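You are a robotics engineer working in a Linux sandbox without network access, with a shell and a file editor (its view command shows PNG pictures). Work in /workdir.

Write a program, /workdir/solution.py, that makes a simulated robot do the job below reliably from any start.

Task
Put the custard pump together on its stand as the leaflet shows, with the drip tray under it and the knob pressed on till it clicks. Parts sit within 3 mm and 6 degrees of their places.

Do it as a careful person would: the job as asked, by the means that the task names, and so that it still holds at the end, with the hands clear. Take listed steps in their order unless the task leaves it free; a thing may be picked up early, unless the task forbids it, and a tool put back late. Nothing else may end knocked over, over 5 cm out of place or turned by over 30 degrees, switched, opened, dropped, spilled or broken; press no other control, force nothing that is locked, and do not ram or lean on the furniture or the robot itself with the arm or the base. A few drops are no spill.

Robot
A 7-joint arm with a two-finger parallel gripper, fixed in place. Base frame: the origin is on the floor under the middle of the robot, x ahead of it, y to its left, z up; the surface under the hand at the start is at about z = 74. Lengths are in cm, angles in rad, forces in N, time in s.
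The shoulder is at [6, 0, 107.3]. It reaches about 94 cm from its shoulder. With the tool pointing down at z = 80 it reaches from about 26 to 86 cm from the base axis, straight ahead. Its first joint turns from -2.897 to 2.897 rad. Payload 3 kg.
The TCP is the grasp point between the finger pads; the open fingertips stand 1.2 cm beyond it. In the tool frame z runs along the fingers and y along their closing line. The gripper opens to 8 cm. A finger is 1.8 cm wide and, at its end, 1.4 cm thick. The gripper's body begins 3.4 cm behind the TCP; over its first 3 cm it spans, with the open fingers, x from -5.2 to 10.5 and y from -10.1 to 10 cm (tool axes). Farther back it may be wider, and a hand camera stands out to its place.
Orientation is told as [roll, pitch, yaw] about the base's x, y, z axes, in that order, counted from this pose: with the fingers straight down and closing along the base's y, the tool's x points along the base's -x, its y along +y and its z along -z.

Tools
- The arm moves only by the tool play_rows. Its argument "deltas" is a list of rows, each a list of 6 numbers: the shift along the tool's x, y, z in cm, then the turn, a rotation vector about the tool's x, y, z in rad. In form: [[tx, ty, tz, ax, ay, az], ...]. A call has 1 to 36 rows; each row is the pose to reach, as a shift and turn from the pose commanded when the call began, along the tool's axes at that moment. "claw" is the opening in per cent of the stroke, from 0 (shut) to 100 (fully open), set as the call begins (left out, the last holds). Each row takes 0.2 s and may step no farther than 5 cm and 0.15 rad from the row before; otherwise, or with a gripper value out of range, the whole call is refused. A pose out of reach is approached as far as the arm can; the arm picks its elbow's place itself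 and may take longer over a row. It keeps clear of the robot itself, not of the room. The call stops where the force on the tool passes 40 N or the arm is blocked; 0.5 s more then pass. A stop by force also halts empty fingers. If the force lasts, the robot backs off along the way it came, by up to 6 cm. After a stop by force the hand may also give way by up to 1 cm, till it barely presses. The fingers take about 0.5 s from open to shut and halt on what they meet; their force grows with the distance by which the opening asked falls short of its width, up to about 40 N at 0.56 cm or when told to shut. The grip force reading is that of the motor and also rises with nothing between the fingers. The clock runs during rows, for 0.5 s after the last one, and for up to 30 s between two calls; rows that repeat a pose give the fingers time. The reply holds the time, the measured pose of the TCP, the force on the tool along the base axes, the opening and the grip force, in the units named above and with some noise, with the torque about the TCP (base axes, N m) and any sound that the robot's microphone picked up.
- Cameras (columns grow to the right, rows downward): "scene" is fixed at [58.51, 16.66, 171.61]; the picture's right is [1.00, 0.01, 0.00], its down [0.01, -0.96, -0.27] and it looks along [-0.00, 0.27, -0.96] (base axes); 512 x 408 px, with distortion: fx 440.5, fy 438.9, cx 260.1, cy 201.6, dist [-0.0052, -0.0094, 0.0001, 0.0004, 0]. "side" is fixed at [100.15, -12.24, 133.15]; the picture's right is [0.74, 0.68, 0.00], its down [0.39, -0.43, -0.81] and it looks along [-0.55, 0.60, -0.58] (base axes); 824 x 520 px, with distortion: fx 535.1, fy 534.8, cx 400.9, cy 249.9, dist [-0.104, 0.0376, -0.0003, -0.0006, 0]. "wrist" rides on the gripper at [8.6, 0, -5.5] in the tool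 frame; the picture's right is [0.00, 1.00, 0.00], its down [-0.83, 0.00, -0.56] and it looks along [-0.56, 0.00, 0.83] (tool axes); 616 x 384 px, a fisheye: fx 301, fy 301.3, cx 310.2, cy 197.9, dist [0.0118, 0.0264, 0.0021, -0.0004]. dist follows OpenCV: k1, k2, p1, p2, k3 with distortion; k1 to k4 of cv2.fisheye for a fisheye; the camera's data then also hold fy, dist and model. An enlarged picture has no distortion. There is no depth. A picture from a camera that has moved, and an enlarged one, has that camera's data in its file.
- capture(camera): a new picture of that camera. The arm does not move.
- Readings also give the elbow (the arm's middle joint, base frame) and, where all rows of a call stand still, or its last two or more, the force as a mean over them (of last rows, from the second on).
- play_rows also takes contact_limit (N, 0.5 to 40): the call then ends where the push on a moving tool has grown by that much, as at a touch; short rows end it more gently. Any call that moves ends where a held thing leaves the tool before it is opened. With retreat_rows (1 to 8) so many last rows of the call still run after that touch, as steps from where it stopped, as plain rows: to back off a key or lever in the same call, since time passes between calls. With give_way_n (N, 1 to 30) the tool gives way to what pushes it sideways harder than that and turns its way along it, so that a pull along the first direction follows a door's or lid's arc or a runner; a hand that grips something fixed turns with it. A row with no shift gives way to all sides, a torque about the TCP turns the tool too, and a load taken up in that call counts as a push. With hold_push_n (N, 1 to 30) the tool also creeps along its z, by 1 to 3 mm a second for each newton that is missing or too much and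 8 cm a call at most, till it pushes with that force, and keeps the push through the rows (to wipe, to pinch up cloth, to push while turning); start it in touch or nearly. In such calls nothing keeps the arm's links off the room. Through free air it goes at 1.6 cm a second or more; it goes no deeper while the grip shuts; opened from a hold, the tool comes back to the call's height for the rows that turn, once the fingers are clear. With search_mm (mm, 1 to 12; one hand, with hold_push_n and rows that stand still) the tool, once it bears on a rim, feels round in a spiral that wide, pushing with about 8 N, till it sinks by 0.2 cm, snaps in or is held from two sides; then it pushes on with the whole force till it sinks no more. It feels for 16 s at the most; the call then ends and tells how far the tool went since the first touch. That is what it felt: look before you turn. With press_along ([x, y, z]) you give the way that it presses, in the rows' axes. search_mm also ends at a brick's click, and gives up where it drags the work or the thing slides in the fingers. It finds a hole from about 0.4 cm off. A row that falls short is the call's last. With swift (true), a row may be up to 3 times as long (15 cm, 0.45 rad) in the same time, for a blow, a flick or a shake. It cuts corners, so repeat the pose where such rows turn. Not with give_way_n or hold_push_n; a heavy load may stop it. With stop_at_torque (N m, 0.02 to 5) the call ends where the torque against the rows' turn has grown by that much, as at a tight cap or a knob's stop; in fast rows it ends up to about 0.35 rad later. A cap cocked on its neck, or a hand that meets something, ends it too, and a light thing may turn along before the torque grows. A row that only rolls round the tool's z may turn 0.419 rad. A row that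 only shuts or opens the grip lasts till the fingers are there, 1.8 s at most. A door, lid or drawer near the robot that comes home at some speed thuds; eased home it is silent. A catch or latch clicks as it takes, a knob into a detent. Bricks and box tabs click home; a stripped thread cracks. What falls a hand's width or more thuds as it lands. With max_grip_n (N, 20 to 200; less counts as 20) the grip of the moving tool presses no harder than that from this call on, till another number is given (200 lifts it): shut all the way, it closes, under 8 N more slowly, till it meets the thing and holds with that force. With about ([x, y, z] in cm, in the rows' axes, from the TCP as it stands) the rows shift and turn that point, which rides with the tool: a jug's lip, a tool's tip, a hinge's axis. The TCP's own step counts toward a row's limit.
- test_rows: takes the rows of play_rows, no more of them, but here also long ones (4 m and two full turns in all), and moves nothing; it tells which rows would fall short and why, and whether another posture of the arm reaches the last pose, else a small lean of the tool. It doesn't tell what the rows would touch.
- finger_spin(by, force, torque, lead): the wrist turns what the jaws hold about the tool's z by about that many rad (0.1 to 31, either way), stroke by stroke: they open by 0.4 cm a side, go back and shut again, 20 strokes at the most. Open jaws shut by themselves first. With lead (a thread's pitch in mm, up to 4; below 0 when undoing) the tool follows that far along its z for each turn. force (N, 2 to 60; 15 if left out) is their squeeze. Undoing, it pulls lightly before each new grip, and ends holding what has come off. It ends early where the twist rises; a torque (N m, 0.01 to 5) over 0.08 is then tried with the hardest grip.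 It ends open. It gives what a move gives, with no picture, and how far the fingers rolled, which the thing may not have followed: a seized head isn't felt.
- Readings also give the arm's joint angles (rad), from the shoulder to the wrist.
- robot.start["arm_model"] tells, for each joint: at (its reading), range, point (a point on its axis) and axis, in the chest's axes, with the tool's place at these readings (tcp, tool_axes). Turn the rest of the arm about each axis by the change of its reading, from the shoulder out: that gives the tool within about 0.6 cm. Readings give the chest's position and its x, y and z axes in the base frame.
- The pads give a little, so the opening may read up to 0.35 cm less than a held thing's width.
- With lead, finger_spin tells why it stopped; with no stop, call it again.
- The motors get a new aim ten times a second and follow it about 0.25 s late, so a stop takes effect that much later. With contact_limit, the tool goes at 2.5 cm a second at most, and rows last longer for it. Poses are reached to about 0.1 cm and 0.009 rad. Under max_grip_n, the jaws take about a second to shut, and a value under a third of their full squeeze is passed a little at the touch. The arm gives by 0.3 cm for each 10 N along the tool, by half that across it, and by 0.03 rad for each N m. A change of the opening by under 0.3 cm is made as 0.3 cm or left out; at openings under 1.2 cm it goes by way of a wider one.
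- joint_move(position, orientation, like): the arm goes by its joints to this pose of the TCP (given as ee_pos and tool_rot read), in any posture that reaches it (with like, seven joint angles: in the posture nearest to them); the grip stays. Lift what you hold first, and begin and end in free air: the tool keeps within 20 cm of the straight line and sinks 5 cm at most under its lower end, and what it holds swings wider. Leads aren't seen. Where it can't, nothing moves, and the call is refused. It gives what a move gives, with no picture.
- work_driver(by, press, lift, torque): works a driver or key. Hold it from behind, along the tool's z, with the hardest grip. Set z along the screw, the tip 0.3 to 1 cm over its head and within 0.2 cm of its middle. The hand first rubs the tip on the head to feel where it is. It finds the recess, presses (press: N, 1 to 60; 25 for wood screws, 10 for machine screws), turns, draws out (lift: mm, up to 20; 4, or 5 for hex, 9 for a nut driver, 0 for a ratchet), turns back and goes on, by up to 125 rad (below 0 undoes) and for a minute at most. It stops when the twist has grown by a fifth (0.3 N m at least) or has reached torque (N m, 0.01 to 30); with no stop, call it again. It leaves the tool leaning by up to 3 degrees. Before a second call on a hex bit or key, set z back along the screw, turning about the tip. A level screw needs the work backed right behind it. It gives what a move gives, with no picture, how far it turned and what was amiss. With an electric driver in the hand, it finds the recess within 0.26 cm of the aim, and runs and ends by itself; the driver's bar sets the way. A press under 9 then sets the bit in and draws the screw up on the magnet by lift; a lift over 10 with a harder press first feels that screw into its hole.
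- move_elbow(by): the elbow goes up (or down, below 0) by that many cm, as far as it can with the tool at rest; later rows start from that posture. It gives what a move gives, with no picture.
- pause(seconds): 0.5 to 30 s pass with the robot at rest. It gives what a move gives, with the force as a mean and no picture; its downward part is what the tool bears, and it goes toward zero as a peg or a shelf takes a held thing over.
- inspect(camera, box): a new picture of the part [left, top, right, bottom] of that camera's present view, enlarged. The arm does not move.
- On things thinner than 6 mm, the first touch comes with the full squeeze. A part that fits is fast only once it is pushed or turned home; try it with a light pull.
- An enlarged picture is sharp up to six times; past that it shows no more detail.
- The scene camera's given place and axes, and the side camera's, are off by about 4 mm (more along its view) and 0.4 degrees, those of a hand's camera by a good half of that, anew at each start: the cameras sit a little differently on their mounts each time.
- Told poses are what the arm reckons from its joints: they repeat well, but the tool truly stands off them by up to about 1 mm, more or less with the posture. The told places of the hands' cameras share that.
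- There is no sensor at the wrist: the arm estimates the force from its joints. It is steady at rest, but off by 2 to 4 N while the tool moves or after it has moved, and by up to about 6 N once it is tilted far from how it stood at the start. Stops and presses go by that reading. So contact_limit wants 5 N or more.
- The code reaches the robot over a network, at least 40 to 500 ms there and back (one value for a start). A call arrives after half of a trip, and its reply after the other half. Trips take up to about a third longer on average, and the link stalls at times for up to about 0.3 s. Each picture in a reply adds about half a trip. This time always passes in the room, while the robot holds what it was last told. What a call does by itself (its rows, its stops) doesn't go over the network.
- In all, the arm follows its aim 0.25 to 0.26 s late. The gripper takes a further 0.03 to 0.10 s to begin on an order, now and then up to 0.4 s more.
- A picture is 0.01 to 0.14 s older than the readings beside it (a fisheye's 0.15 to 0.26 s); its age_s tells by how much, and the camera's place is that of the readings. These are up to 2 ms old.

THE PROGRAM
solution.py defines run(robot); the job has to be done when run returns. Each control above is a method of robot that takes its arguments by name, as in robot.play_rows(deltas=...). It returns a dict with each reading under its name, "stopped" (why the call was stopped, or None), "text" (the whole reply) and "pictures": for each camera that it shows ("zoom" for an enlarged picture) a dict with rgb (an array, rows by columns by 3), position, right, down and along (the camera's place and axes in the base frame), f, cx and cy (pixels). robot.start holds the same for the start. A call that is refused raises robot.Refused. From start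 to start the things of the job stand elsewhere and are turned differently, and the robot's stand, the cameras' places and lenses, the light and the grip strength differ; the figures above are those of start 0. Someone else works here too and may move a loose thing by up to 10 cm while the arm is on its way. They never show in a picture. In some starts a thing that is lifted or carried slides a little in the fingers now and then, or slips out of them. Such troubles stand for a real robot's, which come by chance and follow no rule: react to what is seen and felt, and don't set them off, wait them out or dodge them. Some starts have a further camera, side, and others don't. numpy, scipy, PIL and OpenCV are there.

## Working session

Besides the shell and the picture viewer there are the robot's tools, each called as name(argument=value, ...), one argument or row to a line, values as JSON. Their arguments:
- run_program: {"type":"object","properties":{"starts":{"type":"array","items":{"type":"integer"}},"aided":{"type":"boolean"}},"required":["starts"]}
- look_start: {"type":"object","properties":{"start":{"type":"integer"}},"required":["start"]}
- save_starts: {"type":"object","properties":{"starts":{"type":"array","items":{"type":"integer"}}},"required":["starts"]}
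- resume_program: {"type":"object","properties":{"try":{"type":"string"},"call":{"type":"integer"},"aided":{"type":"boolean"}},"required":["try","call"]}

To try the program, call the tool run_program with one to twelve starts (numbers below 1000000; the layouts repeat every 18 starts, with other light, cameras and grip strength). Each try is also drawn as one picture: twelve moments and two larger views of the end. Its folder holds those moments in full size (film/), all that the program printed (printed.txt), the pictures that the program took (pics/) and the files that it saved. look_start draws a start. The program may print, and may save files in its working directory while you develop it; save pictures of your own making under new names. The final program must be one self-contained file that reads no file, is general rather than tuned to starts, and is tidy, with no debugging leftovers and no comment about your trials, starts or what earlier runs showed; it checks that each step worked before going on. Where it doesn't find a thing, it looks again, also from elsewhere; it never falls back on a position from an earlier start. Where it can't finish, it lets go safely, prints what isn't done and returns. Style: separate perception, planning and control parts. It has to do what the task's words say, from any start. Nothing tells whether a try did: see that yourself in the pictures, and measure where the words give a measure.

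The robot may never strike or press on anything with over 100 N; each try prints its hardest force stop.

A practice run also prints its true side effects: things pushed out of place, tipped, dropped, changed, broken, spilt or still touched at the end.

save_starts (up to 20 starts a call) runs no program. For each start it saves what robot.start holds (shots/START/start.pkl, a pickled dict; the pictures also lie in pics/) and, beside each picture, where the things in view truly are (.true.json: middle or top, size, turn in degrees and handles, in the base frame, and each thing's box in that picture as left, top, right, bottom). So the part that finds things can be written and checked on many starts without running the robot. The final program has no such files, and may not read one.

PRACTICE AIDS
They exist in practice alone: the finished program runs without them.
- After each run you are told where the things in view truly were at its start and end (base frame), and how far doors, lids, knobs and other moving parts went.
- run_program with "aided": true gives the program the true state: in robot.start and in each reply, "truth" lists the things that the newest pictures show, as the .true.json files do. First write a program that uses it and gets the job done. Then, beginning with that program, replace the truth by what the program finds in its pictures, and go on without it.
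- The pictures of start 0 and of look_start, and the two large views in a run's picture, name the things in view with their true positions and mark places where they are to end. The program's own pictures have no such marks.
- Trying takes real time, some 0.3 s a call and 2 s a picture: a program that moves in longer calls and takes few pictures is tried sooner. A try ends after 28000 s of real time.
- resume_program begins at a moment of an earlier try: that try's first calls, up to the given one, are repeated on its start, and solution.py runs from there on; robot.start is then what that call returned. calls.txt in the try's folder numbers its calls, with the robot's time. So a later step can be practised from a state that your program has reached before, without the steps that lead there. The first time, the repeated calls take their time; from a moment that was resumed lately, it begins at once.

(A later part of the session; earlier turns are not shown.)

```bash
cd /workdir && cat src/i_scout.py src/g_table.py
```

```text
# ======================================================================================
# Perception: keeping the record of the table true
# ======================================================================================

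class Search:
    """Leads to a missing part as (likeness, point), the points looked at so far and the best fit there."""

    def __init__(self, hints):
        self.hints, self.leads, self.tried, self.best = hints, list(hints), [], Match(None, 0.0)

    def add(self, leads):
        """Takes up the best of some leads; they count for less the farther they are from where the part was."""
        def weighed(likeness, point):
            away = min((np.linalg.norm(point - hint) for _, hint in self.hints), default=0.0)
            return likeness / (1 + (away / 18) ** 2), point

        self.leads += sorted((weighed(*lead) for lead in leads), key=lambda lead: -lead[0])[:3]

    def next_point(self):
        fresh = [lead for lead in self.leads if all(np.linalg.norm(lead[1] - point) > 2.0 for point in self.tried)]
        if not fresh:
            return None
        self.tried.append(max(fresh, key=lambda lead: lead[0])[1])
        return self.tried[-1]


class Scout:
    """Takes the arm where the cameras can see, and writes what they show into the table's record."""

    def __init__(self, robot, arm):
        self.arm, self.eyes = arm, Eyes(robot, arm)
        self.table = Table(TABLE_LEVEL, {}, [], [])
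        self.examined = set()
        self.calibrated = False

    def solids(self, without):
        """What may hide a thing from the hand camera."""
        load = self.arm.load
        held = [] if load is None or load.kind is without else [(load.kind.shape, self.arm.tool @ load.place)]
        return self.table.solids([without]) + held

    def find_stand(self):
        """Finds the stand and the leaflet behind it, if need be after turning the arm aside."""
        azimuth, radius, height, *rest = to_polar(self.arm.aim)
        for aside in (0, -0.5, 0.5):
            if aside:
                self.arm.swing([from_polar([azimuth + aside, min(radius, 38), max(height, TABLE_LEVEL + 32), *rest])])
            for camera in self.eyes.fixed:
                lens = self.eyes.lens(camera)
                middle = lens.eye + lens.camera[:3, 2] * (TABLE_LEVEL - lens.eye[2]) / lens.camera[2, 2]
                place = self.eyes.find(camera, self.eyes.overview(camera, middle, 55, []), STAND)
                if place is not None:
                    leaflet = self.eyes.overview(camera, place[:3, 3], 48, []).find_leaflet(place[:3, 3])
                    self.table.places[STAND] = place
                    self.table.others.append((LEAFLET, leaflet.place))
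                    return
        raise Impasse("the stand is not to be seen")

    def viewpoints(self):
        """Brings the arm to one place after another, and names the cameras to look with from each."""
        for tool in parking_poses(self.table, self.eyes.lens("scene").eye):
            self.arm.travel(self.table, tool)
            yield self.eyes.fixed
        for tool in lookouts(self.table):
            self.arm.travel(self.table, tool)
            yield ["wrist"]

    def survey(self, doubtful=None):
        """Finds the loose parts. A doubtful one, or one that stands nowhere, is looked at closely."""
        table = self.table
        self.examined.discard(doubtful)
        found = {kind: place for kind, place in table.places.items() if kind is STAND or kind in table.fitted
                 or kind in self.examined or kind in STEPS and kind is not doubtful and table.on_pump(kind)}
        searches = {kind: Search(table.hints(kind)) for kind in STEPS if kind not in found}
        for count, cameras in enumerate(self.viewpoints()):
            if self.arm.opening < STROKE:
                self.arm.set_opening(STROKE)
            for camera in cameras:
                if any(kind not in found for kind in STEPS):
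                    self.look_over(camera, found, searches, doubtful)
            for kind, search in searches.items():
                if kind not in found and (count or kind is doubtful) and self.follow_leads(kind, search):
                    found[kind] = table.places[kind] = search.best.place
                    self.examined.add(kind)
            if all(kind in found for kind in STEPS):
                break
        for kind, search in searches.items():
            if kind not in found and search.best.score > 0.75 * clear_score(kind):
                found[kind] = search.best.place
                self.examined.add(kind)
            elif kind not in found and kind is not table.next_part() and kind in table.places and table.on_pump(kind):
                raise Impasse(f"the {kind.name} was on the pump and cannot be made out")
        table.places = found
        table.note_ground()

    def look_over(self, camera, found, searches, doubtful):
        """Adds what stands in one camera's picture to the things found, and leads to the searches."""
        table = self.table
        solids = [(kind.shape, place) for kind, place in found.items() if kind is not RING]
        overview = self.eyes.overview(camera, table.centre(), 46, solids + table.others)
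        for kind in FINDING_ORDER:
            if kind is HOLDER and len(table.others) == 1:
                self.note_tartlets(overview)
            if kind in found:
                continue
            place = self.eyes.find_in_holder(camera, found[HOLDER]) if kind is PLUNGER and HOLDER in found else None
            if place is not None:
                found[HOLDER] = place @ pose(-POCKET)
            else:
                place = self.eyes.find(camera, overview, kind, table.places.get(kind))
            if place is not None and kind is doubtful:
                searches[kind].leads.append((1.0, place[:3, 3]))
            elif place is not None:
                found[kind] = table.places[kind] = place
                if kind is not RING:
                    overview.cover(kind.shape, place)
        for kind, search in searches.items():
            if kind not in found:
                strays = overview.strays(kind, Built(*solids), self.eyes.lens(camera) if camera in self.eyes.fixed else None)
                search.add([lead for lead in strays if table.may_hold(lead[1])])

    def note_tartlets(self, overview):
        for match in overview.find(TARTLET, 6):
            if match.score > TARTLET.look.least:
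                self.table.others += [(TARTLET.shape, match.place), (UNDER_TARTLET, match.place)]
                overview.cover(TARTLET.shape, match.place)

    def follow_leads(self, kind, search):
        """Examines the two best leads; True once a fit leaves no doubt."""
        for _ in range(2):
            if (point := search.next_point()) is not None:
                search.best = best_of([search.best, self.examine(kind, point)])
            if search.best.score > clear_score(kind):
                return True
        return False

    def examine(self, kind, point):
        """Looks from two sides for a part that may rest in any way near a point."""
        table, views = self.table.doubting(kind), []
        reach = np.linalg.norm(skeleton(kind.shape) - kind.rest.anchor * UP, axis=1).max() + 3
        for tool in viewing_poses(table, kind, point, self.arm.opening, self.eyes.hand_lens):
            self.arm.travel(table, tool)
            views.append(self.eyes.zoom("wrist", [point + UP], reach, table.solids()))
        return measure_fallen(views, kind, point, table.level) if views else Match(None, 0.0)

    def calibrate(self):
        """Finds the hand camera's mount from views of a big round part from several sides."""
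        table = self.table
        plans = {kind: calibration_poses(table, kind) for kind in (LID, SIEVE) if kind in table.places}
        if not plans:
            raise Trouble("neither the lid nor the sieve is to be seen")
        kind = min(plans, key=lambda kind: sum(min(choice.cost, 20) for choice in plans[kind]))
        views, places = [], [table.places[kind]]
        for choice in plans[kind]:
            if choice.tools is not None:
                self.arm.travel(table, choice.tools[0])
                views.append(self.eyes.close("wrist", kind.shape, places[-1], 1.8, self.solids(kind)))
                match = locate(views[-1], kind.shape, places[-1:], 1.8, np.array([1, 1, 0.3, 0, 0, 0]))
                if match.score < 0.2:
                    raise Trouble(f"the {kind.name} is not where it was")
                places.append(match.place)
        self.eyes.mounts["wrist"], place, disagreement = calibrate(views, kind.shape, places[1:], table.level)
        if disagreement > 0.25:
            self.eyes.mounts["wrist"] = np.eye(4)
            raise Trouble(f"the views of the {kind.name} do not agree")
        shift = (place - table.places[kind])[:3, 3]
        self.eyes.realign("scene", shift)
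        table.shift(shift)
        self.calibrated = True

    def fit_resting(self, kind, span):
        place = self.table.places[kind]
        return measure_resting(self.eyes.close("wrist", kind.shape, place, span + 0.4, self.solids(kind)), kind, place, span)

    def look_at(self, kind):
        """Measures a loose part from where the hand is."""
        match = self.fit_resting(kind, 1.2)
        if match.score < clear_score(kind) * (0.5 if kind in self.examined else 1):
            raise Trouble(f"the {kind.name} is not as it was")
        self.table.places[kind] = match.place

    def measure_base(self, kind):
        """Measures what a part goes on. If that is not in its place, it no longer counts as fitted."""
        table, base = self.table, self.table.base_of(kind)
        if base is PLUNGER:
            view = self.eyes.zoom("wrist", [table.mouth(kind), table.mouth(kind) - 4 * UP], 2.0, self.solids(base))
            match = measure_rod(view, table.places[base])
        else:
            match = self.fit_resting(base, 1.2 if base is STAND else 0.6)
        if match.score < 0.15:
            if base in table.fitted:
                del table.fitted[table.fitted.index(base):]
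            raise Trouble(f"the {base.name} is not where it was")
        if base is STAND:
            table.move_stand(match.place)
        else:
            table.places[base] = match.place

    def check_load(self):
        """Makes sure that the part is in the hand, and notes where if it has slid."""
        load, tool = self.arm.load, self.arm.tool
        view = self.eyes.close("wrist", load.kind.shape, tool @ load.place, 1.5)
        load.lost = load.hold.squeeze_to > 0 and not ring_is_near(view, tool @ load.place)
        if not self.arm.holding():
            raise Trouble(f"the {load.kind.name} has slipped out of the fingers")
        match = measure_held(view, load, tool)
        seen = Match(inverse(tool) @ match.place, match.score)
        if seen.score < (0.12 if load.seen is None else 0.45 * load.seen.score):
            raise Trouble(f"the {load.kind.name} is not in the fingers as it should be")
        if load.seen is None:
            load.seen = seen
        elif np.any(np.greater(gap(load.seen.place, seen.place), (0.15, 0.025))):
            load.place, load.seen = seen.place @ inverse(load.seen.place) @ load.place, seen

    def seated(self, kind):
        """Looks whether a part is home, and if so notes it there."""
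        table, seat = self.table, self.table.seat(kind)
        if kind is SPRING:
            barrel = table.places[BARREL]
            home = spring_is_in(self.eyes.close("wrist", BARREL.shape, barrel, 1.0), barrel)
        else:
            match = measure_seated(self.eyes.close("wrist", kind.shape, seat, 1.5, self.solids(kind)), kind, seat)
            home = (match.score > (0.2 if kind in (SIEVE, LID) else 0.28) and np.linalg.norm((match.place - seat)[:3, 3]) < 0.3
                    and lean(match.place) < (0.16 if kind is PLUNGER else 0.06))
            seat = match.place if kind is PLUNGER else seat
        if home:
            table.places[kind] = seat
        return home


# ======================================================================================
# What is known of the table
# ======================================================================================

@dataclass
class Load:
    """A part in the hand, with its pose in the tool's axes and how the hand camera last saw it there."""

    kind: Kind
    hold: Hold
    place: np.ndarray
    seen: Match = None
    lost: bool = False

    def shape(self):
        """The part's shape; a soft one is squashed between the pads."""
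        if not self.hold.squeeze_to:
            return self.kind.shape
        squash = np.diag([1, self.hold.squeeze_to / 2 / self.kind.shape.radius, 1, 1])
        spin = pose(rotation=self.place[:3, :3])
        return Built((self.kind.shape, spin.T @ squash @ spin))

    def balls(self):
        points = carry(self.place, skeleton(self.kind.shape))
        return np.c_[points, np.full(len(points), 0.05)]


@dataclass
class Table:
    """The table's height, each thing's place, the parts fitted so far and what else stands there.

    `ground` is the outline round all that has stood there, and so lies within the table's top.
    `maybe` holds solids that need not be there, but that the arm keeps clear of.
    """

    level: float
    places: dict
    fitted: list
    others: list
    ground: np.ndarray = None
    maybe: tuple = ()

    def solids(self, without=()):
        return [(kind.shape, place) for kind, place in self.places.items() if kind not in without] + self.others

    def obstacles(self):
        return [*self.solids(), *self.maybe]

    def centre(self):
        return self.places[STAND][:3, 3]

    def loose(self):
        return [kind for kind in STEPS if kind in self.places and kind not in self.fitted]

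    def next_part(self):
        return STEPS[len(self.fitted)]

    def on_pump(self, kind):
        offset = (self.places[kind] - self.seat(kind))[:3, 3]
        return np.hypot(*offset[:2]) < (8 if kind is TRAY else 3) and offset[2] > -1

    def underneath(self, kind):
        """The point that a part rests on, below its anchor."""
        place = self.places[kind]
        height = place[2, 3] if is_upright(place) else lowest(kind.shape, place)
        return np.r_[carry(place, kind.rest.anchor * UP)[:2], max(height, self.level)]

    def base_of(self, kind):
        """The kind that a part is put on or in."""
        return next(other for other in (STAND, *STEPS) if other.name == kind.seat.onto)

    def seat(self, kind):
        """The part's place in the finished pump."""
        stand, base = self.places[STAND], self.base_of(kind)
        if kind is TRAY:
            return stand @ pose((HOLE[0], HOLE[1], kind.seat.height))
        x, y = self.places[base][:2, 3] if base in self.fitted else carry(stand, HOLE)[:2]
        return upright(x, y, stand[2, 3] + kind.seat.height)

    def mouth(self, kind):
        """The point at which a part meets the one that it goes on."""
        base = self.base_of(kind)
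        place = self.places[base] @ pose(HOLE * [1, 1, 0] * (base is STAND))
        height = self.seat(kind)[2, 3] + kind.seat.travel
        return carry(place, UP * (height - place[2, 3]) / place[2, 2])

    def hints(self, kind):
        """Leads to a missing part, as (likeness, point): where it last was, and the pump if that was near."""
        if kind not in self.places:
            return []
        point, seat = self.underneath(kind), self.seat(kind)[:3, 3]
        near = np.hypot(*(point - seat)[:2]) < 7
        return [(0.3 + self.on_pump(kind), point)] + [(0.5, seat + rise * UP) for rise in (0, kind.seat.travel) if near]

    def at_step(self, kind):
        """The table as it will be when this part's turn has come."""
        earlier = list(STEPS[:STEPS.index(kind)])
        seats = {part: self.seat(part) for part in earlier if part not in self.fitted}
        return replace(self, places=self.places | seats, fitted=earlier)

    def with_place(self, kind, place):
        return replace(self, places=self.places | {kind: place})

    def without(self, kind):
        return replace(self, places={other: place for other, place in self.places.items() if other is not kind})

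    def doubting(self, kind):
        """The table on which a part may or may not be at its place, and the next one anywhere on its way in."""
        due = self.next_part()
        maybe = [(due.shape, shifted(self.seat(due), rise * UP)) for rise in (0, due.seat.travel + 1)]
        return replace(self.without(kind), maybe=maybe + ([(kind.shape, self.places[kind])] if kind in self.places else []))

    def note_ground(self):
        corners = np.vstack([carry(place, skeleton(shape)) for shape, place in self.solids()])
        feet = np.float32(corners[corners[:, 2] < self.level + 2.6, :2])
        self.ground = cv2.convexHull(feet if self.ground is None else np.vstack([feet, self.ground]))[:, 0]

    def may_hold(self, point):
        """Whether a part could have rolled to a point: near the other things, and not behind the leaflet."""
        across, behind, _ = carry(inverse(self.others[0][1]), point)
        near = self.ground is None or cv2.pointPolygonTest(self.ground, point[:2].tolist(), True) > -14
        return near and (behind < 2 or abs(across) > LEAFLET_SIZE[0] / 2)

    def shift(self, shift):
        self.level += shift[2]
        self.places = {kind: shifted(place, shift) for kind, place in self.places.items()}
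        self.others = [(shape, shifted(place, shift)) for shape, place in self.others]

    def move_stand(self, place):
        """The fitted parts go along with the stand."""
        motion = place @ inverse(self.places[STAND])
        for kind in (STAND, *self.fitted):
            self.places[kind] = motion @ self.places[kind]
```

```bash
cd /workdir && cat src/h_eyes.py src/f_find.py
```

```text
# ======================================================================================
# Perception: taking pictures and measuring single things
# ======================================================================================

class Eyes:
    """The cameras, with the corrections found for their mounts."""

    def __init__(self, robot, arm):
        self.robot, self.arm = robot, arm
        self.lenses = robot.start["pictures"]
        self.mounts = {camera: np.eye(4) for camera in self.lenses}
        self.fixed = [camera for camera in ("scene", "side") if camera in self.lenses]
        self.on_tool = inverse(arm.tool) @ View(self.lenses["wrist"]).told

    def lens(self, camera, tool=None):
        """A view without a fresh picture, for working out what a camera would show."""
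        view = View(self.lenses[camera], self.mounts[camera])
        if camera == "wrist":
            view.camera = (self.arm.tool if tool is None else tool) @ self.on_tool @ self.mounts[camera]
        return view

    def hand_lens(self, tool):
        return self.lens("wrist", tool)

    def zoom(self, camera, points, margin, solids=()):
        """An enlarged view of points, with a margin in cm round them; solids and fingers may hide some of it."""
        lens, centre = self.lens(camera), np.mean(points, axis=0)
        pixels = np.clip(lens.project(points), 0, lens.size)
        low, high = pixels.min(axis=0), pixels.max(axis=0)
        half = np.clip((high - low).max() / 2 + margin * lens.scale(centre), 24, lens.size.min() / 2)
        middle = np.clip((low + high) / 2, half, lens.size - half)
        box = np.int32(np.r_[middle - half, middle + half]).tolist()
        view = View(self.robot.inspect(camera=camera, box=box)["pictures"]["zoom"], self.mounts[camera])
        ray = centre + np.outer(np.arange(0, 25, 1.5), unit(view.eye - centre))
        near = [(shape, place) for shape, place in [*solids, *finger_screens(self.arm.width, self.arm.tool)]
                if shape.distance(carry(inverse(place), ray)).min() < 7.5]
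        view.screens = Built(*near) if near else None
        return view

    def close(self, camera, shape, place, margin, solids=()):
        return self.zoom(camera, carry(place, skeleton(shape)), margin, solids)

    def realign(self, camera, shift):
        """Corrects a fixed camera whose findings were off by a shift."""
        view = self.lens(camera)
        self.mounts[camera] = inverse(view.told) @ shifted(view.camera, shift)

    def overview(self, camera, centre, radius, solids):
        """A fresh map of the table without what the robot and the known solids hide."""
        view = View(self.robot.capture(camera=camera)["pictures"][camera], self.mounts[camera])
        overview, tool = Overview(view, centre, radius), self.arm.tool
        if camera != "wrist":
            overview.blank(np.vstack([Posture(tool[None]).balls()[0], placed(hand_balls(STROKE), tool[None])[0]]))
        for shape, place in solids + finger_screens(self.arm.width, tool):
            overview.cover(shape, place)
        return overview

    def find(self, camera, overview, kind, before=None):
        """Where the kind stands, or None. A new place has to hold up in an enlarged picture."""
        matches = [match for match in overview.find(kind) if match.score > 0.7 * kind.look.least]
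        if before is not None and any(same_place(kind, match.place, before) for match in matches):
            return before
        confirmed = []
        for match in matches:
            if match.score > matches[0].score - 0.2 or not confirmed:
                view = self.close(camera, kind.shape, match.place, 2.5)
                near = Overview(view, match.place[:3, 3], 4 + 2 * kind.look.outer, overview.grey)
                least = max([kind.look.least] + [found.score for rival in rivals_of(kind) for found in near.find(rival, 1)
                                                 if gap(found.place, match.place)[0] < 2.5])
                confirmed += [found for found in near.find(kind, 1) if found.score > least]
        return best_of(confirmed).place if confirmed else None

    def find_in_holder(self, camera, holder):
        """The plunger's place in either of the holder's pockets, or None."""
        places = [place @ pose(POCKET) for place in spun(holder, 2)]
        view = self.zoom(camera, np.vstack([carry(place, skeleton(PLUNGER.shape)) for place in places]), 1.5)
        matches = []
        for place in places:
            view.screens = Built((HOLDER.shape, place @ pose(-POCKET)))
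            matches.append(measure_resting(view, PLUNGER, place, 0.3))
        best = best_of(matches)
        return upright(*best.place[:3, 3], heading(best.place[:3, 3] - holder[:3, 3])) if best.score > 0.15 else None


def rivals_of(kind):
    """The other kinds that it could be taken for."""
    return [other for other in (*STEPS, TARTLET) if other is not kind and other.look.colour == kind.look.colour
            and abs(other.look.outer - kind.look.outer) < 1.5]


def same_place(kind, first, second):
    distance, angle = gap(first, second)
    return distance < 0.9 and lean(second) < 0.2 and (kind is not TRAY or angle < 0.1)


def clear_score(kind):
    """The score of a fit that leaves no doubt; the spring's thin turns never score as well as solid edges."""
    return 0.19 if kind is SPRING else 0.3


def measure_resting(view, kind, place, span):
    """Fits a thing that rests as it did at a place, but may have been shifted along the table."""
    spinning = kind is SPRING and is_upright(place)
    turning = 0.4 if spinning else 0.1 * (kind.look.turns > 1 or not is_upright(place))
    return locate(view, kind.shape, spun(place, 8 if spinning else 1), span, np.array([1, 1, 0.03, 0, 0, turning]))


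def attitudes(kind, point, step):
    """Places of a part at a point, with its axis pointing every way; more finely for the ways it rests by itself."""
    leans = [(angle, step) for angle in np.arange(step, (0.53 if kind.rest.reversible else 0.97) * np.pi, step)]
    places = [resting(kind, point, angle, yaw) for angle, apart in leans + [(np.radians(own), step / 2) for own in kind.rest.leans]
              for yaw in np.linspace(0, 2 * np.pi, int(2 * np.pi * np.sin(angle) / apart) + 1, endpoint=False)]
    return [spot for place in places if lean(place) < 0.6 for spot in spun(place, 36)] if kind is TRAY else places


def plausible(views, kind, shape, place, level):
    """A fit scored by the edges that show; less where it is hidden, lies within other things or is not held up."""
    tracings = [Tracing(view, shape, place) for view in views]
    shares = np.array([tracing.share for tracing in tracings])
    scores = np.array([tracing.agreement(place, place[None], 1.5)[0] for tracing in tracings])
    points = carry(place, skeleton(shape))
    room = np.min([points[:, 2] - level] + [view.screens.distance(points) for view in views if view.screens], axis=0)
    feet = np.float32(points[room < 0.45, :2])
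    weight = carry(place, kind.rest.anchor * UP)[:2].tolist()
    overhang = -cv2.pointPolygonTest(cv2.convexHull(feet), weight, True) if len(feet) else np.inf
    return Match(place, scores @ shares / np.maximum(shares, 0.6).sum() - 0.2 * max(-room.min() - 0.35, 0)
                 - 0.08 * ramp(overhang, 0.5, 1.5))


def measure_fallen(views, kind, point, level):
    """Fits a part that may stand, lie or lean in any way near a point."""
    rough = kind.shape.sleeve() if kind is SPRING else kind.shape
    reach = np.linalg.norm(skeleton(rough) - kind.rest.anchor * UP, axis=1).max()
    pitch = 0.3 if reach < 4 else 0.5
    for view in views:
        view.heed = Overview(view, point, reach + 4).colours[kind.rest.colour.replace("white", "steel")]
    guesses = attitudes(kind, point, np.clip(2.2 * pitch / reach, 0.15, 0.3))
    found, step = scan(views, rough, guesses, np.eye(3)[:2], 3.0, keep=24, lifts=(0, 0.7, 1.4, 2.1), pitch=pitch)
    slack = np.array([0.5, 0.5, 0.4, 0.2, 0.2, 0.2])
    for keep in (5, 1):
        places = [polish(views, rough, match.place, slack, pose(middle_of(rough, match.place)), 2 + 1.5 * step).place
                  for match in found]
        found = sorted((plausible(views, kind, rough, place, level) for place in places), key=lambda match: -match.score)[:keep]
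    place = min(ends(kind, found[0].place), key=lean)
    if lean(place) < 0.07 and place[2, 3] < level + 0.25:
        place = upright(*middle_of(rough, place)[:2], level, heading(place[:, 0])) @ pose(-bounds(rough)[0] * [1, 1, 0])
    if kind is SPRING:
        return best_of(polish(views, kind.shape, start, np.array([0.1, 0.1, 0.15, 0.02, 0.02, 0.4]), start)
                       for start in spun(place, 8))
    return Match(place, found[0].score)


def measure_held(view, load, tool):
    """Fits a part in the hand, which may have slid along the pads or swung between them."""
    shape = load.shape()
    if load.seen is None:
        return polish([view], shape, tool @ load.place, np.array([0.1, 0.1, 0.1, 0.01, 0.012, 0.004]), tool, 12.0)
    start, sagging = tool @ load.seen.place, load.kind is HOPPER
    sideways = 0.0 if load.hold.snug else 0.1
    near = polish([view], shape, start, np.array([sideways, 0.01, 0.1, 0.01 * sagging, 0.012, 0]), tool, 12.0)
    if near.score > 0.85 * load.seen.score:
        return near
    pads = tool @ pose(PAD_PIVOT * UP)
    swung = [nudged(start, pads, np.array([0, 0, 0, sag, swing, 0])) for sag in ((0, -0.06, 0.06) if sagging else (0,))
             for swing in (0, -0.07, 0.07, -0.15, 0.15, -0.3, 0.3, -0.5, 0.5)]
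    slid, _ = scan([view], shape, [shifted(place, -0.5 * UP) for place in swung], tool[:3, [0, 2]].T, 1.0, keep=5)
    slack = np.array([0.08, 0.02 + 0.1 * sagging, 0.08, 0.05 * sagging, 0.05, 0.03 * sagging])
    fits = [polish([view], shape, place, slack, pads, 10.0) for place in swung[:5] + [match.place for match in slid]]
    shown = Tracing(view, shape, start).share + 1e-6

    def merit(fit):
        slide, swing = gap(pads, fit.place @ inverse(start) @ pads)
        return fit.score * min(1.25 * Tracing(view, shape, fit.place).share / shown, 1) - 0.1 * slide - 0.25 * swing

    far = max(fits, key=merit)
    return far if merit(far) > near.score + 0.04 else near


def measure_seated(view, kind, seat):
    """Fits a part that is at its seat or has stuck on the way there."""
    if kind is TRAY:
        on_rails = [nudged(seat, seat, np.array([0, 0, 0.3, 0, roll, 0])) for roll in (-0.075, 0.075)]
        found, step = scan([view], kind.shape, [seat, *on_rails], seat[:3, :2].T, 0.8, keep=6)
        slack = np.array([0.2, 0.2, 0.05, 0.02, 0.01, 0.03])
    else:
        leaning = 0.1 if kind is PLUNGER else 0.0
        places = np.array([nudged(seat, seat, np.array([0, 0, rise, x, y, 0]))
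                           for x, y in itertools.product(np.arange(-leaning, leaning + 0.01, 0.02), repeat=2)
                           for rise in np.arange(-1.0, kind.seat.travel + 0.5, 0.08)])
        scores = Tracing(view, kind.shape, seat).agreement(seat, places, 3.0)
        found, step = [Match(places[scores.argmax()], 0.0), Match(seat, 0.0)], 4.0
        slack = np.array([0.08, 0.08, 0.3, 0.04, 0.04, 0])
    return best_of(polish([view], kind.shape, match.place, slack, pose(match.place[:3, 3]), 2 + 1.5 * step)
                   for match in found)


def measure_rod(view, place):
    """Fits the plunger, which may lean about its foot."""
    foot = pose(place[:3, 3])
    guesses = np.array([foot @ pose(rotation=turn([x, y, 0]))
                        for x, y in itertools.product(np.arange(-0.12, 0.13, 0.01), repeat=2)])
    start = guesses[Tracing(view, PLUNGER.shape, foot).agreement(foot, guesses, 4.0).argmax()]
    return polish([view], PLUNGER.shape, start, np.array([0.1, 0.1, 0.03, 0.05, 0.05, 0]), foot, 10.0)


def colour_shares(view, colour, place, radii):
    """For circles round a pose's z axis, how much of each shows a colour."""
    rays = np.array([spot[:3, 0] for spot in spun(place, 36)])
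    pixels = view.project(place[:3, 3] + np.array(radii)[:, None, None] * rays)
    return sample(colour_maps(view.rgb, np.full(3, 100))[colour], pixels).mean(axis=1)


def ring_is_near(view, place):
    return colour_shares(view, "red", place @ pose(0.4 * UP), [0.5, 1.0, 1.5]).max() > 0.15


def spring_is_in(view, barrel):
    """Whether the barrel's mouth shows green, with none of it standing over the rim."""
    *mouth, rim = colour_shares(view, "green", barrel @ pose(BARREL.shape.height * UP), [0.4, 0.7, 1.0, 1.55])
    return np.mean(mouth) > 0.3 and rim < 0.1

# ======================================================================================
# Perception: finding things anywhere on the table
# ======================================================================================

def ramp(values, low, high):
    return np.clip((values - low) / (high - low), 0, 1)


def colour_maps(rgb, grey):
    """For each pixel, how far it is of each colour, given the table's grey."""
    red, green, blue = np.moveaxis((np.float32(rgb) + 6) / (np.float32(grey) + 6), -1, 0)
    light = (red + green + blue) / 3
    redder, warmer, bluer = (red - green) / (red + green), (green - blue) / (green + blue), (blue - red) / (blue + red)
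    plain = ramp(np.maximum(np.abs(redder), np.abs(warmer)), 0.17, 0.09)
    return {"blue": ramp(bluer, 0.05, 0.14) * ramp(warmer, 0.0, -0.04),
            "red": ramp(redder, 0.22, 0.36) * ramp(warmer - redder, 0.05, -0.1),
            "green": ramp(redder, -0.08, -0.2) * ramp(warmer, 0.04, 0.12),
            "yellow": ramp(warmer, 0.1, 0.25) * ramp(redder, 0.21, 0.15) * ramp(redder, -0.08, -0.02),
            "brown": ramp(warmer, 0.05, 0.15) * ramp(redder, 0.09, 0.16) * ramp(redder, 0.42, 0.34) * ramp(light, 1.15, 0.95),
            "white": ramp(light, 1.12, 1.35) * plain,
            "dark": ramp(light, 0.68, 0.42) * ramp(np.maximum(np.abs(red - green), np.abs(green - blue)), 0.2, 0.12),
            "steel": ramp(np.abs(light - 0.95), 0.15, 0.4) * plain,
            "": np.zeros_like(light)}


class Overview:
    """One view of the table, laid out as a map round a centre."""

    CELL = 0.2

    def __init__(self, view, centre, radius, grey=None):
        self.view, self.open = view, np.ones(view.rgb.shape[:2], np.float32)
        steps = np.arange(-radius, radius, self.CELL)
        self.grid = np.dstack([*np.meshgrid(steps, steps), np.zeros((len(steps), len(steps)))]) + centre
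        self.grey = self._table_grey() if grey is None else grey
        self.colours = colour_maps(view.rgb, self.grey)

    def _table_grey(self):
        view, points = self.view, self.grid[::4, ::4].reshape(-1, 3)
        points = points[view.shows(view.project(points))]
        if view.screens is not None and len(points):
            points = points[~hidden(points + 0.1 * UP, view.eye, view.screens, 25.0)]
        colours = sample(view.rgb, view.project(points)[None])[0] if len(points) else view.rgb[0]
        spread = np.ptp(np.float32(colours), axis=1) / (colours.max(axis=1) + 1.0)
        return np.median(colours[spread <= np.median(spread)], axis=0)

    def cover(self, shape, place):
        """Leaves the outline of a known thing out of later searches."""
        local = carry(inverse(self.view.camera) @ place, skeleton(shape))
        if np.sum(local[:, 2] > 1) > 2:
            cv2.fillConvexPoly(self.open, cv2.convexHull(np.int32(self.view.pixels(local[local[:, 2] > 1]))), 0)

    def blank(self, balls):
        """Wipes out what the robot covers."""
        for ball, layer in itertools.product(balls, (self.open, *self.colours.values())):
            centre = np.int32(self.view.project(ball[:3])).tolist()
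            cv2.circle(layer, centre, int(ball[3] * self.view.scale(ball[:3])) + 1, 0, -1)

    def _disc(self, inner, outer):
        steps = np.arange(-np.ceil(outer / self.CELL), np.ceil(outer / self.CELL) + 1) * self.CELL
        across, along = np.meshgrid(steps, steps)
        radius = np.hypot(across, along)
        band = ramp(radius, inner - self.CELL, inner) * ramp(radius, outer + self.CELL / 2, outer - self.CELL / 2)
        return np.float32(band / band.sum()), np.arctan2(along, across)

    def likeness(self, look):
        """For each cell, how far the colours and edges there are those of `look`."""
        pixels = self.view.project(self.grid + look.height * UP)
        shown = sample(self.open, pixels) * self.view.shows(pixels)
        colour = sample(self.colours[look.colour], pixels) * shown
        beyond = look.outer * (1.65 if look.turns > 8 else 1.0) + 0.7
        score = (cv2.filter2D(colour, -1, self._disc(look.inner, look.outer)[0])
                 - cv2.filter2D(colour, -1, self._disc(beyond, beyond + 0.9)[0]))
        if look.rim:
            flat = cv2.GaussianBlur(np.float32(sample(self.view.rgb, pixels)), (0, 0), 0.8)
            across, along = cv2.Sobel(flat, -1, 1, 0, scale=0.25), cv2.Sobel(flat, -1, 0, 1, scale=0.25)
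            energy = (across ** 2 + along ** 2).mean(axis=2) + 60
            band, angle = self._disc(look.rim - 0.1, look.rim + 0.15)
            roundness = sum(cv2.filter2D(moment.mean(axis=2) / energy * shown, -1, band * wave(2 * angle))
                            for moment, wave in ((across ** 2 - along ** 2, np.cos), (2 * across * along, np.sin)))
            score += 0.8 * roundness * (ramp(score, 0.0, 0.25) if look.colour else 1)
        return score * self.view.shows(pixels)

    def _peaks(self, score, least, apart):
        """The score's peaks as (score, point), highest first."""
        size = 2 * int(apart / self.CELL) + 1
        peaks = (score > least) & (score >= cv2.dilate(score, np.ones((size, size), np.uint8)))
        return sorted(zip(score[peaks], self.grid[peaks]), key=lambda peak: -peak[0])

    def strays(self, kind, solids, earlier=None):
        """Patches that have the kind's colour and size, however it lies, as (likeness, point).

        What an earlier view showed too counts for less, and so does what shows on top of the known solids.
        """
        patch = self.colours[kind.rest.colour] * (0.35 + 0.65 * self.open)
        if earlier is not None:
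            change = np.abs(self.view.softened(1.0) / (earlier.softened(1.0) + 8) - 0.95).max(axis=2)
            patch = patch * ramp(cv2.dilate(change, np.ones((3, 3), np.uint8)), 0.12, 0.3)
        radius, rise = min(kind.look.outer + 0.3, 4.5), min(kind.look.outer, 2.0) * UP
        pixels = self.view.project(self.grid + rise)
        patch = sample(patch, pixels) * self.view.shows(pixels)
        score = (cv2.filter2D(patch, -1, self._disc(0, radius)[0])
                 - cv2.filter2D(patch, -1, self._disc(radius + 1.5, radius + 3)[0]))
        leads = []
        for likeness, point in self._peaks(score, 0.08, radius + 1.5):
            ray = point + rise + np.outer(np.arange(30, 0, -0.3), unit(self.view.eye - point))
            leads.append((likeness, next(iter(ray[solids.distance(ray) < 0.15]), point)))
        return leads

    def find(self, kind, count=3):
        """Upright places where the kind may stand, best first, scored by colour and edges."""
        matches = []
        for likeness, point in self._peaks(self.likeness(kind.look), 0.2, max(kind.look.outer, 1.5))[:count]:
            turns = kind.look.turns if kind.look.turns > 8 else 1
            slack = np.array([1, 1, 0, 0, 0, 0.2 * (turns > 1)])
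            match = locate(self.view, kind.shape, spun(upright(*point), turns), 2.6 if turns > 1 else 0.5, slack)
            matches.append(Match(match.place, 0.5 * likeness + match.score))
        return sorted(matches, key=lambda match: -match.score)

    def find_leaflet(self, near):
        """The leaflet that faces the robot's side of the table from behind the point `near`."""
        width, length = LEAFLET_SIZE
        foot, side = np.linspace(-0.48, 0.48, 25) * width, np.linspace(0.03, 0.6, 7) * length
        border = np.r_[np.c_[foot, 0 * foot], np.c_[0 * side - width / 2, side], np.c_[0 * side + width / 2, side]]
        inward = np.r_[np.tile([0, 1], (25, 1)), np.tile([1, 0], (7, 1)), np.tile([-1, 0], (7, 1))]
        face = LEAFLET.members[0][1]
        inside, outside = (carry(face, np.c_[border + sign * inward, np.zeros(len(border))]) for sign in (0.9, -0.9))
        white = cv2.GaussianBlur(self.colours["white"], (0, 0), 0.5 * self.view.scale(near))
        offsets = np.array([(x, y, 0) for x in np.arange(-24, 24.1, 1.2) for y in np.arange(5, 45, 0.7)])
        best = Match(np.eye(4), -1.0)
        for yaw in heading(near) - np.pi / 2 + np.radians(np.arange(-70, 71, 3)):
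            frame = upright(*near, yaw)
            pixels = [self.view.project(carry(frame, offsets[:, None] + points)) for points in (inside, outside)]
            shown = self.view.shows(pixels[0]) & self.view.shows(pixels[1])
            scores = np.mean((sample(white, pixels[0]) - sample(white, pixels[1])) * shown, axis=1)
            if scores.max() > best.score:
                best = Match(frame @ pose(offsets[scores.argmax()]), float(scores.max()))
        refined = polish([self.view], LEAFLET, best.place, np.array([1, 1, 0, 0, 0, 0.05]), best.place)
        return Match(refined.place, best.score)
```

```bash
cd /workdir && W=150 ./L 032 25 | head -120
```

```text
FREE_HAND  (after #3)
SURVEY None (after #3)
  #6 play_[5]  t8 [35.05, 13.4, 105.98] F[-0.7, -1.2, -0.6] w8.00/0 q3=0.00 
   resting plunger 0.01 moved [ 0.09 -0.15 -0.  ] err [-4.03  3.95 -0.  ] tilt 0.0/0
   resting plunger 0.40 moved [ 0.03 -0.05  0.  ] err [-0.6 -0.2  0. ] tilt 0.0/0
CALIBRATE  (after #19)
  #23 play_[10]  t25 [34.84, 51.15, 85.06] F[-0.4, -0.8, -0.6] w8.00/0 q3=0.02 
  #31 play_[4]  t34 [43.56, 46.19, 88.01] F[-0.4, -0.1, -1.6] w8.00/0 q3=-0.01 
  #37 play_[4]  t43 [34.88, 51.04, 85.06] F[0.0, -0.4, -0.7] w8.00/0 q3=0.03 
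   mount [ 0.1   0.01 -0.34] [-0.01 -0.01 -0.13] place [35.47 51.23 73.97] wobble 0.028
   preparation ('knob', array([45.2, 42.4, 74. ]), 0) cpu 1.2
PUT_ASIDE knob (after #40)
PICK knob (after #40)
  #41 play_[1] {'claw': 65.0} t50 [34.92, 51.04, 85.03] F[-0.4, -0.5, -1.1] w5.20/0 q3=0.06 
  #45 play_[4]  t56 [62.21, 58.77, 83.32] F[-1.2, -1.2, -0.3] w5.20/0 q3=0.02 
   resting knob 0.48 moved [ 0.04  0.02 -0.03] err [ 0.08 -0.01 -0.01] tilt 0.0/0
  #47 play_[5]  t58 [62.29, 58.89, 80.76] F[-1.2, -1.7, 0.1] w5.20/0 q3=0.02 
  #48 play_[11] {'contact_limit': 7} t61 [62.26, 58.86, 76.28] F[-0.7, -1.4, 0.4] w5.20/0 q3=-0.01 
  #49 play_[1] {'claw': 0.0} t63 [62.26, 58.86, 76.27] F[-0.8, -1.3, 0.6] w3.65/42 q3=-0.01 
   held knob 0.32/0.00 slid [-0.03  0.02  0.02] turn [-0.26 -0.07 -0.01] err [ 0.03  0.01 -0.13] tilt 0.1/0 nom err [ 0.03  0.04 -0.11] 
  #51 play_[6]  t65 [62.3, 58.87, 79.75] F[-1.1, -0.3, -1.4] w3.65/42 q3=-0.00 
  #52 play_[22]  t70 [53.7, 50.8, 87.82] F[-0.9, -1.0, -0.9] w3.65/42 q3=-0.29 
  #53 play_[22]  t75 [45.25, 42.58, 80.25] F[1.5, -1.7, -1.6] w3.65/41 q3=-0.54 
   held knob 0.40/0.32 slid [-0.05 -0.01 -0.02] turn [-0.   -0.21 -0.  ] err [ 0.02  0.07 -0.04] tilt 0.9/1 nom err [-0.02  0.01 -0.03] 
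  #55 play_[4]  t77 [45.24, 42.58, 80.26] F[1.5, -1.7, -1.6] w3.65/42 q3=-0.54 
  #56 play_[15] {'contact_limit': 7} t80 [45.27, 42.66, 78.37] F[0.7, -3.1, -1.2] w3.65/42 q3=-0.52 stopped in row 9: CONTACT
  #57 play_[8] {'contact_limit': 7} t81 [45.24, 42.63, 78.36] F[-0.8, -2.0, -2.0] w3.65/42 q3=-0.51 stopped in row 3: CONTACT
  #58 play_[1] {'claw': 65.0} t82 [45.26, 42.62, 78.36] F[-0.8, -1.5, -2.4] w5.15/0 q3=-0.52 
  #59 play_[8]  t84 [45.32, 42.6, 85.36] F[0.8, -1.3, -2.0] w5.15/0 q3=-0.57 
   resting knob 0.05 moved [0.94 0.84 0.  ] err [8.38 6.75 0.02] tilt 0.0/180
Looking again: the knob is not as it was.
FREE_HAND  (after #60)
SURVEY knob (after #60)
  #61 play_[9]  t87 [45.36, 42.79, 105.98] F[0.0, -2.2, -3.0] w5.15/0 q3=-0.71 
  #66 play_[1] {'claw': 100.0} t95 [35.11, 13.35, 105.97] F[0.0, -0.8, -1.2] w7.94/0 q3=0.01 
   resting plunger 0.40 moved [-0.  0.  0.] err [-0.03 -0.05 -0.03] tilt 0.0/0
   resting plunger 0.02 moved [-0.1  -0.31  0.  ] err [-3.61  3.9  -0.03] tilt 0.0/0
   strays knob 0.43@[38. 36.] 0.18@[47. 56.] true ([37.8, 36.5, 75.3], 180)
   strays knob 0.73@[38. 36.] 0.70@[19. 17.] 0.35@[15.  4.] true ([37.8, 36.5, 75.3], 180)
EXAMINE knob (after #71)
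  #74 play_[10]  t107 [37.78, 36.5, 84.92] F[-1.2, -0.7, -0.7] w7.94/0 q3=0.03 
   fallen knob 0.30 lead [37.9 36.5 74. ] err [ 0.07  0.02 -0.03] tilt 179.8/180 cpu 10
EXAMINE knob (after #77)
   fallen knob 0.04 lead [45.2 42.4 74. ] err [9.79 3.17 0.49] tilt 81.3/180 cpu 15
  #82 play_[10]  t147 [45.15, 42.37, 106.02] F[-0.5, 0.0, -2.4] w7.94/0 q3=0.10 
   strays knob 0.44@[38. 36.] 0.36@[47. 56.] true ([37.8, 36.5, 75.3], 180)
   strays knob 0.81@[19. 17.] 0.76@[38. 36.] 0.65@[19.  4.] true ([37.8, 36.5, 75.3], 180)
EXAMINE knob (after #88)
  #91 play_[10]  t161 [54.71, 38.07, 84.92] F[0.5, -0.6, -1.0] w7.94/0 q3=0.02 
  #93 play_[5]  t164 [54.78, 38.03, 89.95] F[0.1, -0.5, -2.1] w7.94/0 q3=0.02 
  #95 play_[5]  t170 [54.65, 38.13, 84.93] F[0.0, -1.8, -0.9] w7.94/0 q3=-0.01 
   fallen knob 0.05 lead [54.7 38.1 74. ] err [19.86 -0.97  0.52] tilt 21.4/180 cpu 15
EXAMINE knob (after #96)
  #97 play_[5]  t187 [54.65, 38.05, 89.96] F[-0.9, 0.1, -0.4] w7.94/0 q3=0.01 
  #99 play_[5]  t194 [46.75, 56.28, 84.9] F[-0.5, -1.1, -0.2] w7.94/0 q3=0.00 
  #101 play_[4]  t195 [46.74, 56.29, 87.42] F[0.0, 0.1, -2.3] w7.94/0 q3=0.00 
  #103 play_[4]  t199 [46.72, 56.3, 84.98] F[-0.1, -0.7, -0.9] w7.94/0 q3=0.04 
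   fallen knob 0.12 lead [46.7 56.3 74. ] err [ 7.44 23.52  0.28] tilt 38.3/180 cpu 23
  #105 play_[10]  t225 [46.85, 56.27, 106.04] F[-0.9, -1.1, -2.2] w7.94/0 q3=0.04 
   strays knob 0.71@[66.  4.] 0.64@[38. 36.] 0.60@[45. 57.] true ([37.8, 36.5, 75.3], 180)
EXAMINE knob (after #109)
  #111 play_[9]  t235 [31.09, 38.95, 84.92] F[-0.1, -0.6, -1.2] w7.94/0 q3=0.02 
   fallen knob -0.01 lead [31.1 38.9 74. ] err [-3.69  1.34  2.92] tilt 32.2/180 cpu 10
EXAMINE knob (after #114)
  #115 play_[6]  t253 [31.16, 38.86, 92.26] F[-0.7, -1.5, -2.3] w7.94/0 q3=0.03 
   fallen knob 0.08 lead [50.1 52.5 81.2] err [13.47 19.19  8.14] tilt 48.3/180 cpu 13
  #121 play_[7]  t280 [50.11, 52.43, 105.94] F[0.1, 0.1, -2.0] w7.94/0 q3=0.00 
   strays knob 0.63@[37. 36.] 0.59@[10. 82.] 0.58@[46. 56.] true ([37.8, 36.5, 75.3], 180)
EXAMINE knob (after #125)
  #127 play_[9]  t290 [43.14, 25.6, 85.0] F[-0.4, -0.1, -0.1] w7.94/0 q3=-0.01 
   fallen knob 0.07 lead [43.1 25.7 74. ] err [ 5.23 -8.75  0.3 ] tilt 89.7/180 cpu 10
  #131 play_[10]  t308 [43.1, 25.69, 106.02] F[0.0, -0.5, -2.1] w7.94/0 q3=0.03 
   strays knob 0.60@[38. 36.] 0.34@[43. 58.] 0.33@[59.  9.] true ([37.8, 36.5, 75.3], 180)
EXAMINE knob (after #134)
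  #137 play_[9]  t319 [42.96, 57.88, 84.99] F[-0.6, -1.4, -1.0] w7.94/0 q3=0.03 
   fallen knob 0.12 lead [43.1 57.9 74. ] err [ 7.37 22.33  1.6 ] tilt 25.1/180 cpu 25
EXAMINE knob (after #140)
   fallen knob 0.06 lead [39.1 28.9 74. ] err [ 2.61 -6.11  0.69] tilt 92.1/180 cpu 10
   preparation None cpu 3.6
FIT drip tray (after #146)
PICK drip tray (after #146)
  #147 play_[1] {'claw': 40.0} t374 [39.14, 28.91, 84.99] F[-0.8, -0.6, -0.7] w3.16/0 q3=-0.05 
  #150 play_[4]  t382 [57.49, 34.83, 82.64] F[-0.8, 0.0, -1.3] w3.16/0 q3=0.02 
   resting drip tray 0.54 moved [ 0.05 -0.02 -0.02] err [ 0.04  0.   -0.05] tilt 0.0/0 yaw 0.3
  #152 play_[5]  t384 [57.52, 34.85, 80.13] F[-0.2, -0.4, -1.5] w3.16/0 q3=0.02 
  #153 play_[11] {'contact_limit': 7} t386 [57.56, 34.85, 75.66] F[0.2, -0.4, -1.6] w3.16/0 q3=0.01 
  #154 play_[1] {'claw': 0.0} t388 [57.56, 34.83, 75.63] F[0.2, -0.9, -0.8] w1.32/42 q3=0.01 
   held drip tray 0.47/0.00 slid [0.04 0.03 0.02] turn [-0.29 -0.09  0.27] err [ 0.08 -0.01 -0.06] tilt 0.2/0 yaw 0.3 nom err [ 0.07  0.03 -0.05] 
  #156 play_[6]  t390 [57.53, 34.81, 79.16] F[-0.9, -1.5, -2.6] w1.32/42 q3=0.00 
  #157 play_[20]  t395 [59.1, 33.41, 86.07] F[-0.6, -1.3, -2.3] w1.32/41 q3=-0.13 
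  #158 play_[20]  t400 [60.91, 31.76, 86.04] F[-0.4, 0.4, -0.3] w1.32/42 q3=-0.32 
   held drip tray 0.47/0.47 slid [ 0.02  0.01 -0.03] turn [-0.    0.07  0.  ] err [-0.05  0.01 -0.03] tilt 0.4/0 yaw -0.0 nom err [-0.03 -0.05 -0.05] 
   resting stand 0.02 moved [-1.18 -0.95 -0.  ] err [ 4.86  2.63 -0.03] tilt 0.0/0 yaw 0.5
Looking again: the stand is not where it was.
FREE_HAND  (after #160)
  #161 play_[8]  t403 [58.49, 23.44, 79.61] F[-0.5, -0.7, -0.9] w1.32/42 q3=-0.29 
  #162 play_[15] {'contact_limit': 7} t407 [58.5, 23.39, 75.73] F[0.3, -0.4, -1.6] w1.32/42 q3=-0.25 
  #163 play_[1] {'claw': 40.0} t408 [58.5, 23.39, 75.74] F[0.3, -0.3, -1.1] w3.22/0 q3=-0.25 
  #164 play_[8]  t410 [58.47, 23.45, 82.74] F[0.0, -0.7, -0.8] w3.22/0 q3=-0.34 
SURVEY drip tray (after #164)
  #165 play_[10]  t413 [58.45, 23.49, 105.98] F[0.4, -0.1, 0.0] w3.22/0 q3=-0.42 
  #169 play_[1] {'claw': 100.0} t418 [35.09, 13.31, 105.93] F[-0.5, -0.3, -1.0] w7.98/0 q3=-0.02 
   resting plunger 0.40 moved [-0. -0.  0.] err [-0.03 -0.05 -0.03] tilt 0.0/0
   resting plunger 0.02 moved [-0.06 -0.29 -0.  ] err [-3.57  3.92 -0.03] tilt 0.0/0
   strays drip tray 0.86@[54. 27.] 0.66@[33. 31.] 0.50@[11. 73.] true ([55.2, 26.4, 74.9], 0)
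   strays drip tray 0.80@[55. 26.] true ([55.2, 26.4, 74.9], 0)
EXAMINE drip tray (after #172)
  #175 play_[9]  t429 [54.13, 27.5, 85.07] F[-0.1, -0.9, 0.3] w7.98/0 q3=0.00 
   fallen drip tray 0.55 lead [54.1 27.5 74. ] err [ 0.05  0.01 -0.03] tilt 0.0/0 yaw 0.1 cpu 32
   preparation None cpu 3.9
FIT drip tray (after #178)
PICK drip tray (after #178)
  #179 play_[1] {'claw': 40.0} t466 [54.1, 27.49, 85.07] F[-0.7, 0.6, -1.8] w3.22/0 q3=-0.01 
  #181 play_[4]  t469 [58.47, 23.41, 82.68] F[0.3, -0.4, -0.2] w3.22/0 q3=0.02 
   resting drip tray 0.54 moved [ 0.01 -0.01 -0.04] err [ 0.06 -0.   -0.07] tilt 0.0/0 yaw 0.1
  #183 play_[5]  t471 [58.45, 23.41, 80.12] F[-0.5, 0.5, -1.0] w3.22/0 q3=0.02 
  #184 play_[11] {'contact_limit': 7} t474 [58.46, 23.41, 75.67] F[-0.7, 0.1, -0.6] w3.22/0 q3=0.03 
  #185 play_[1] {'claw': 0.0} t475 [58.45, 23.41, 75.67] F[-0.7, -0.8, -1.1] w1.32/42 q3=0.03 
   held drip tray 0.51/0.00 slid [ 0.01 -0.03  0.02] turn [ 0.16 -0.03 -0.29] err [ 0.05  0.01 -0.08] tilt 0.1/0 yaw -0.0 nom err [ 0.07  0.01 -0.07] 
  #187 play_[6]  t477 [58.47, 23.43, 79.14] F[-1.1, 0.9, -0.8] w1.32/42 q3=0.02 
```

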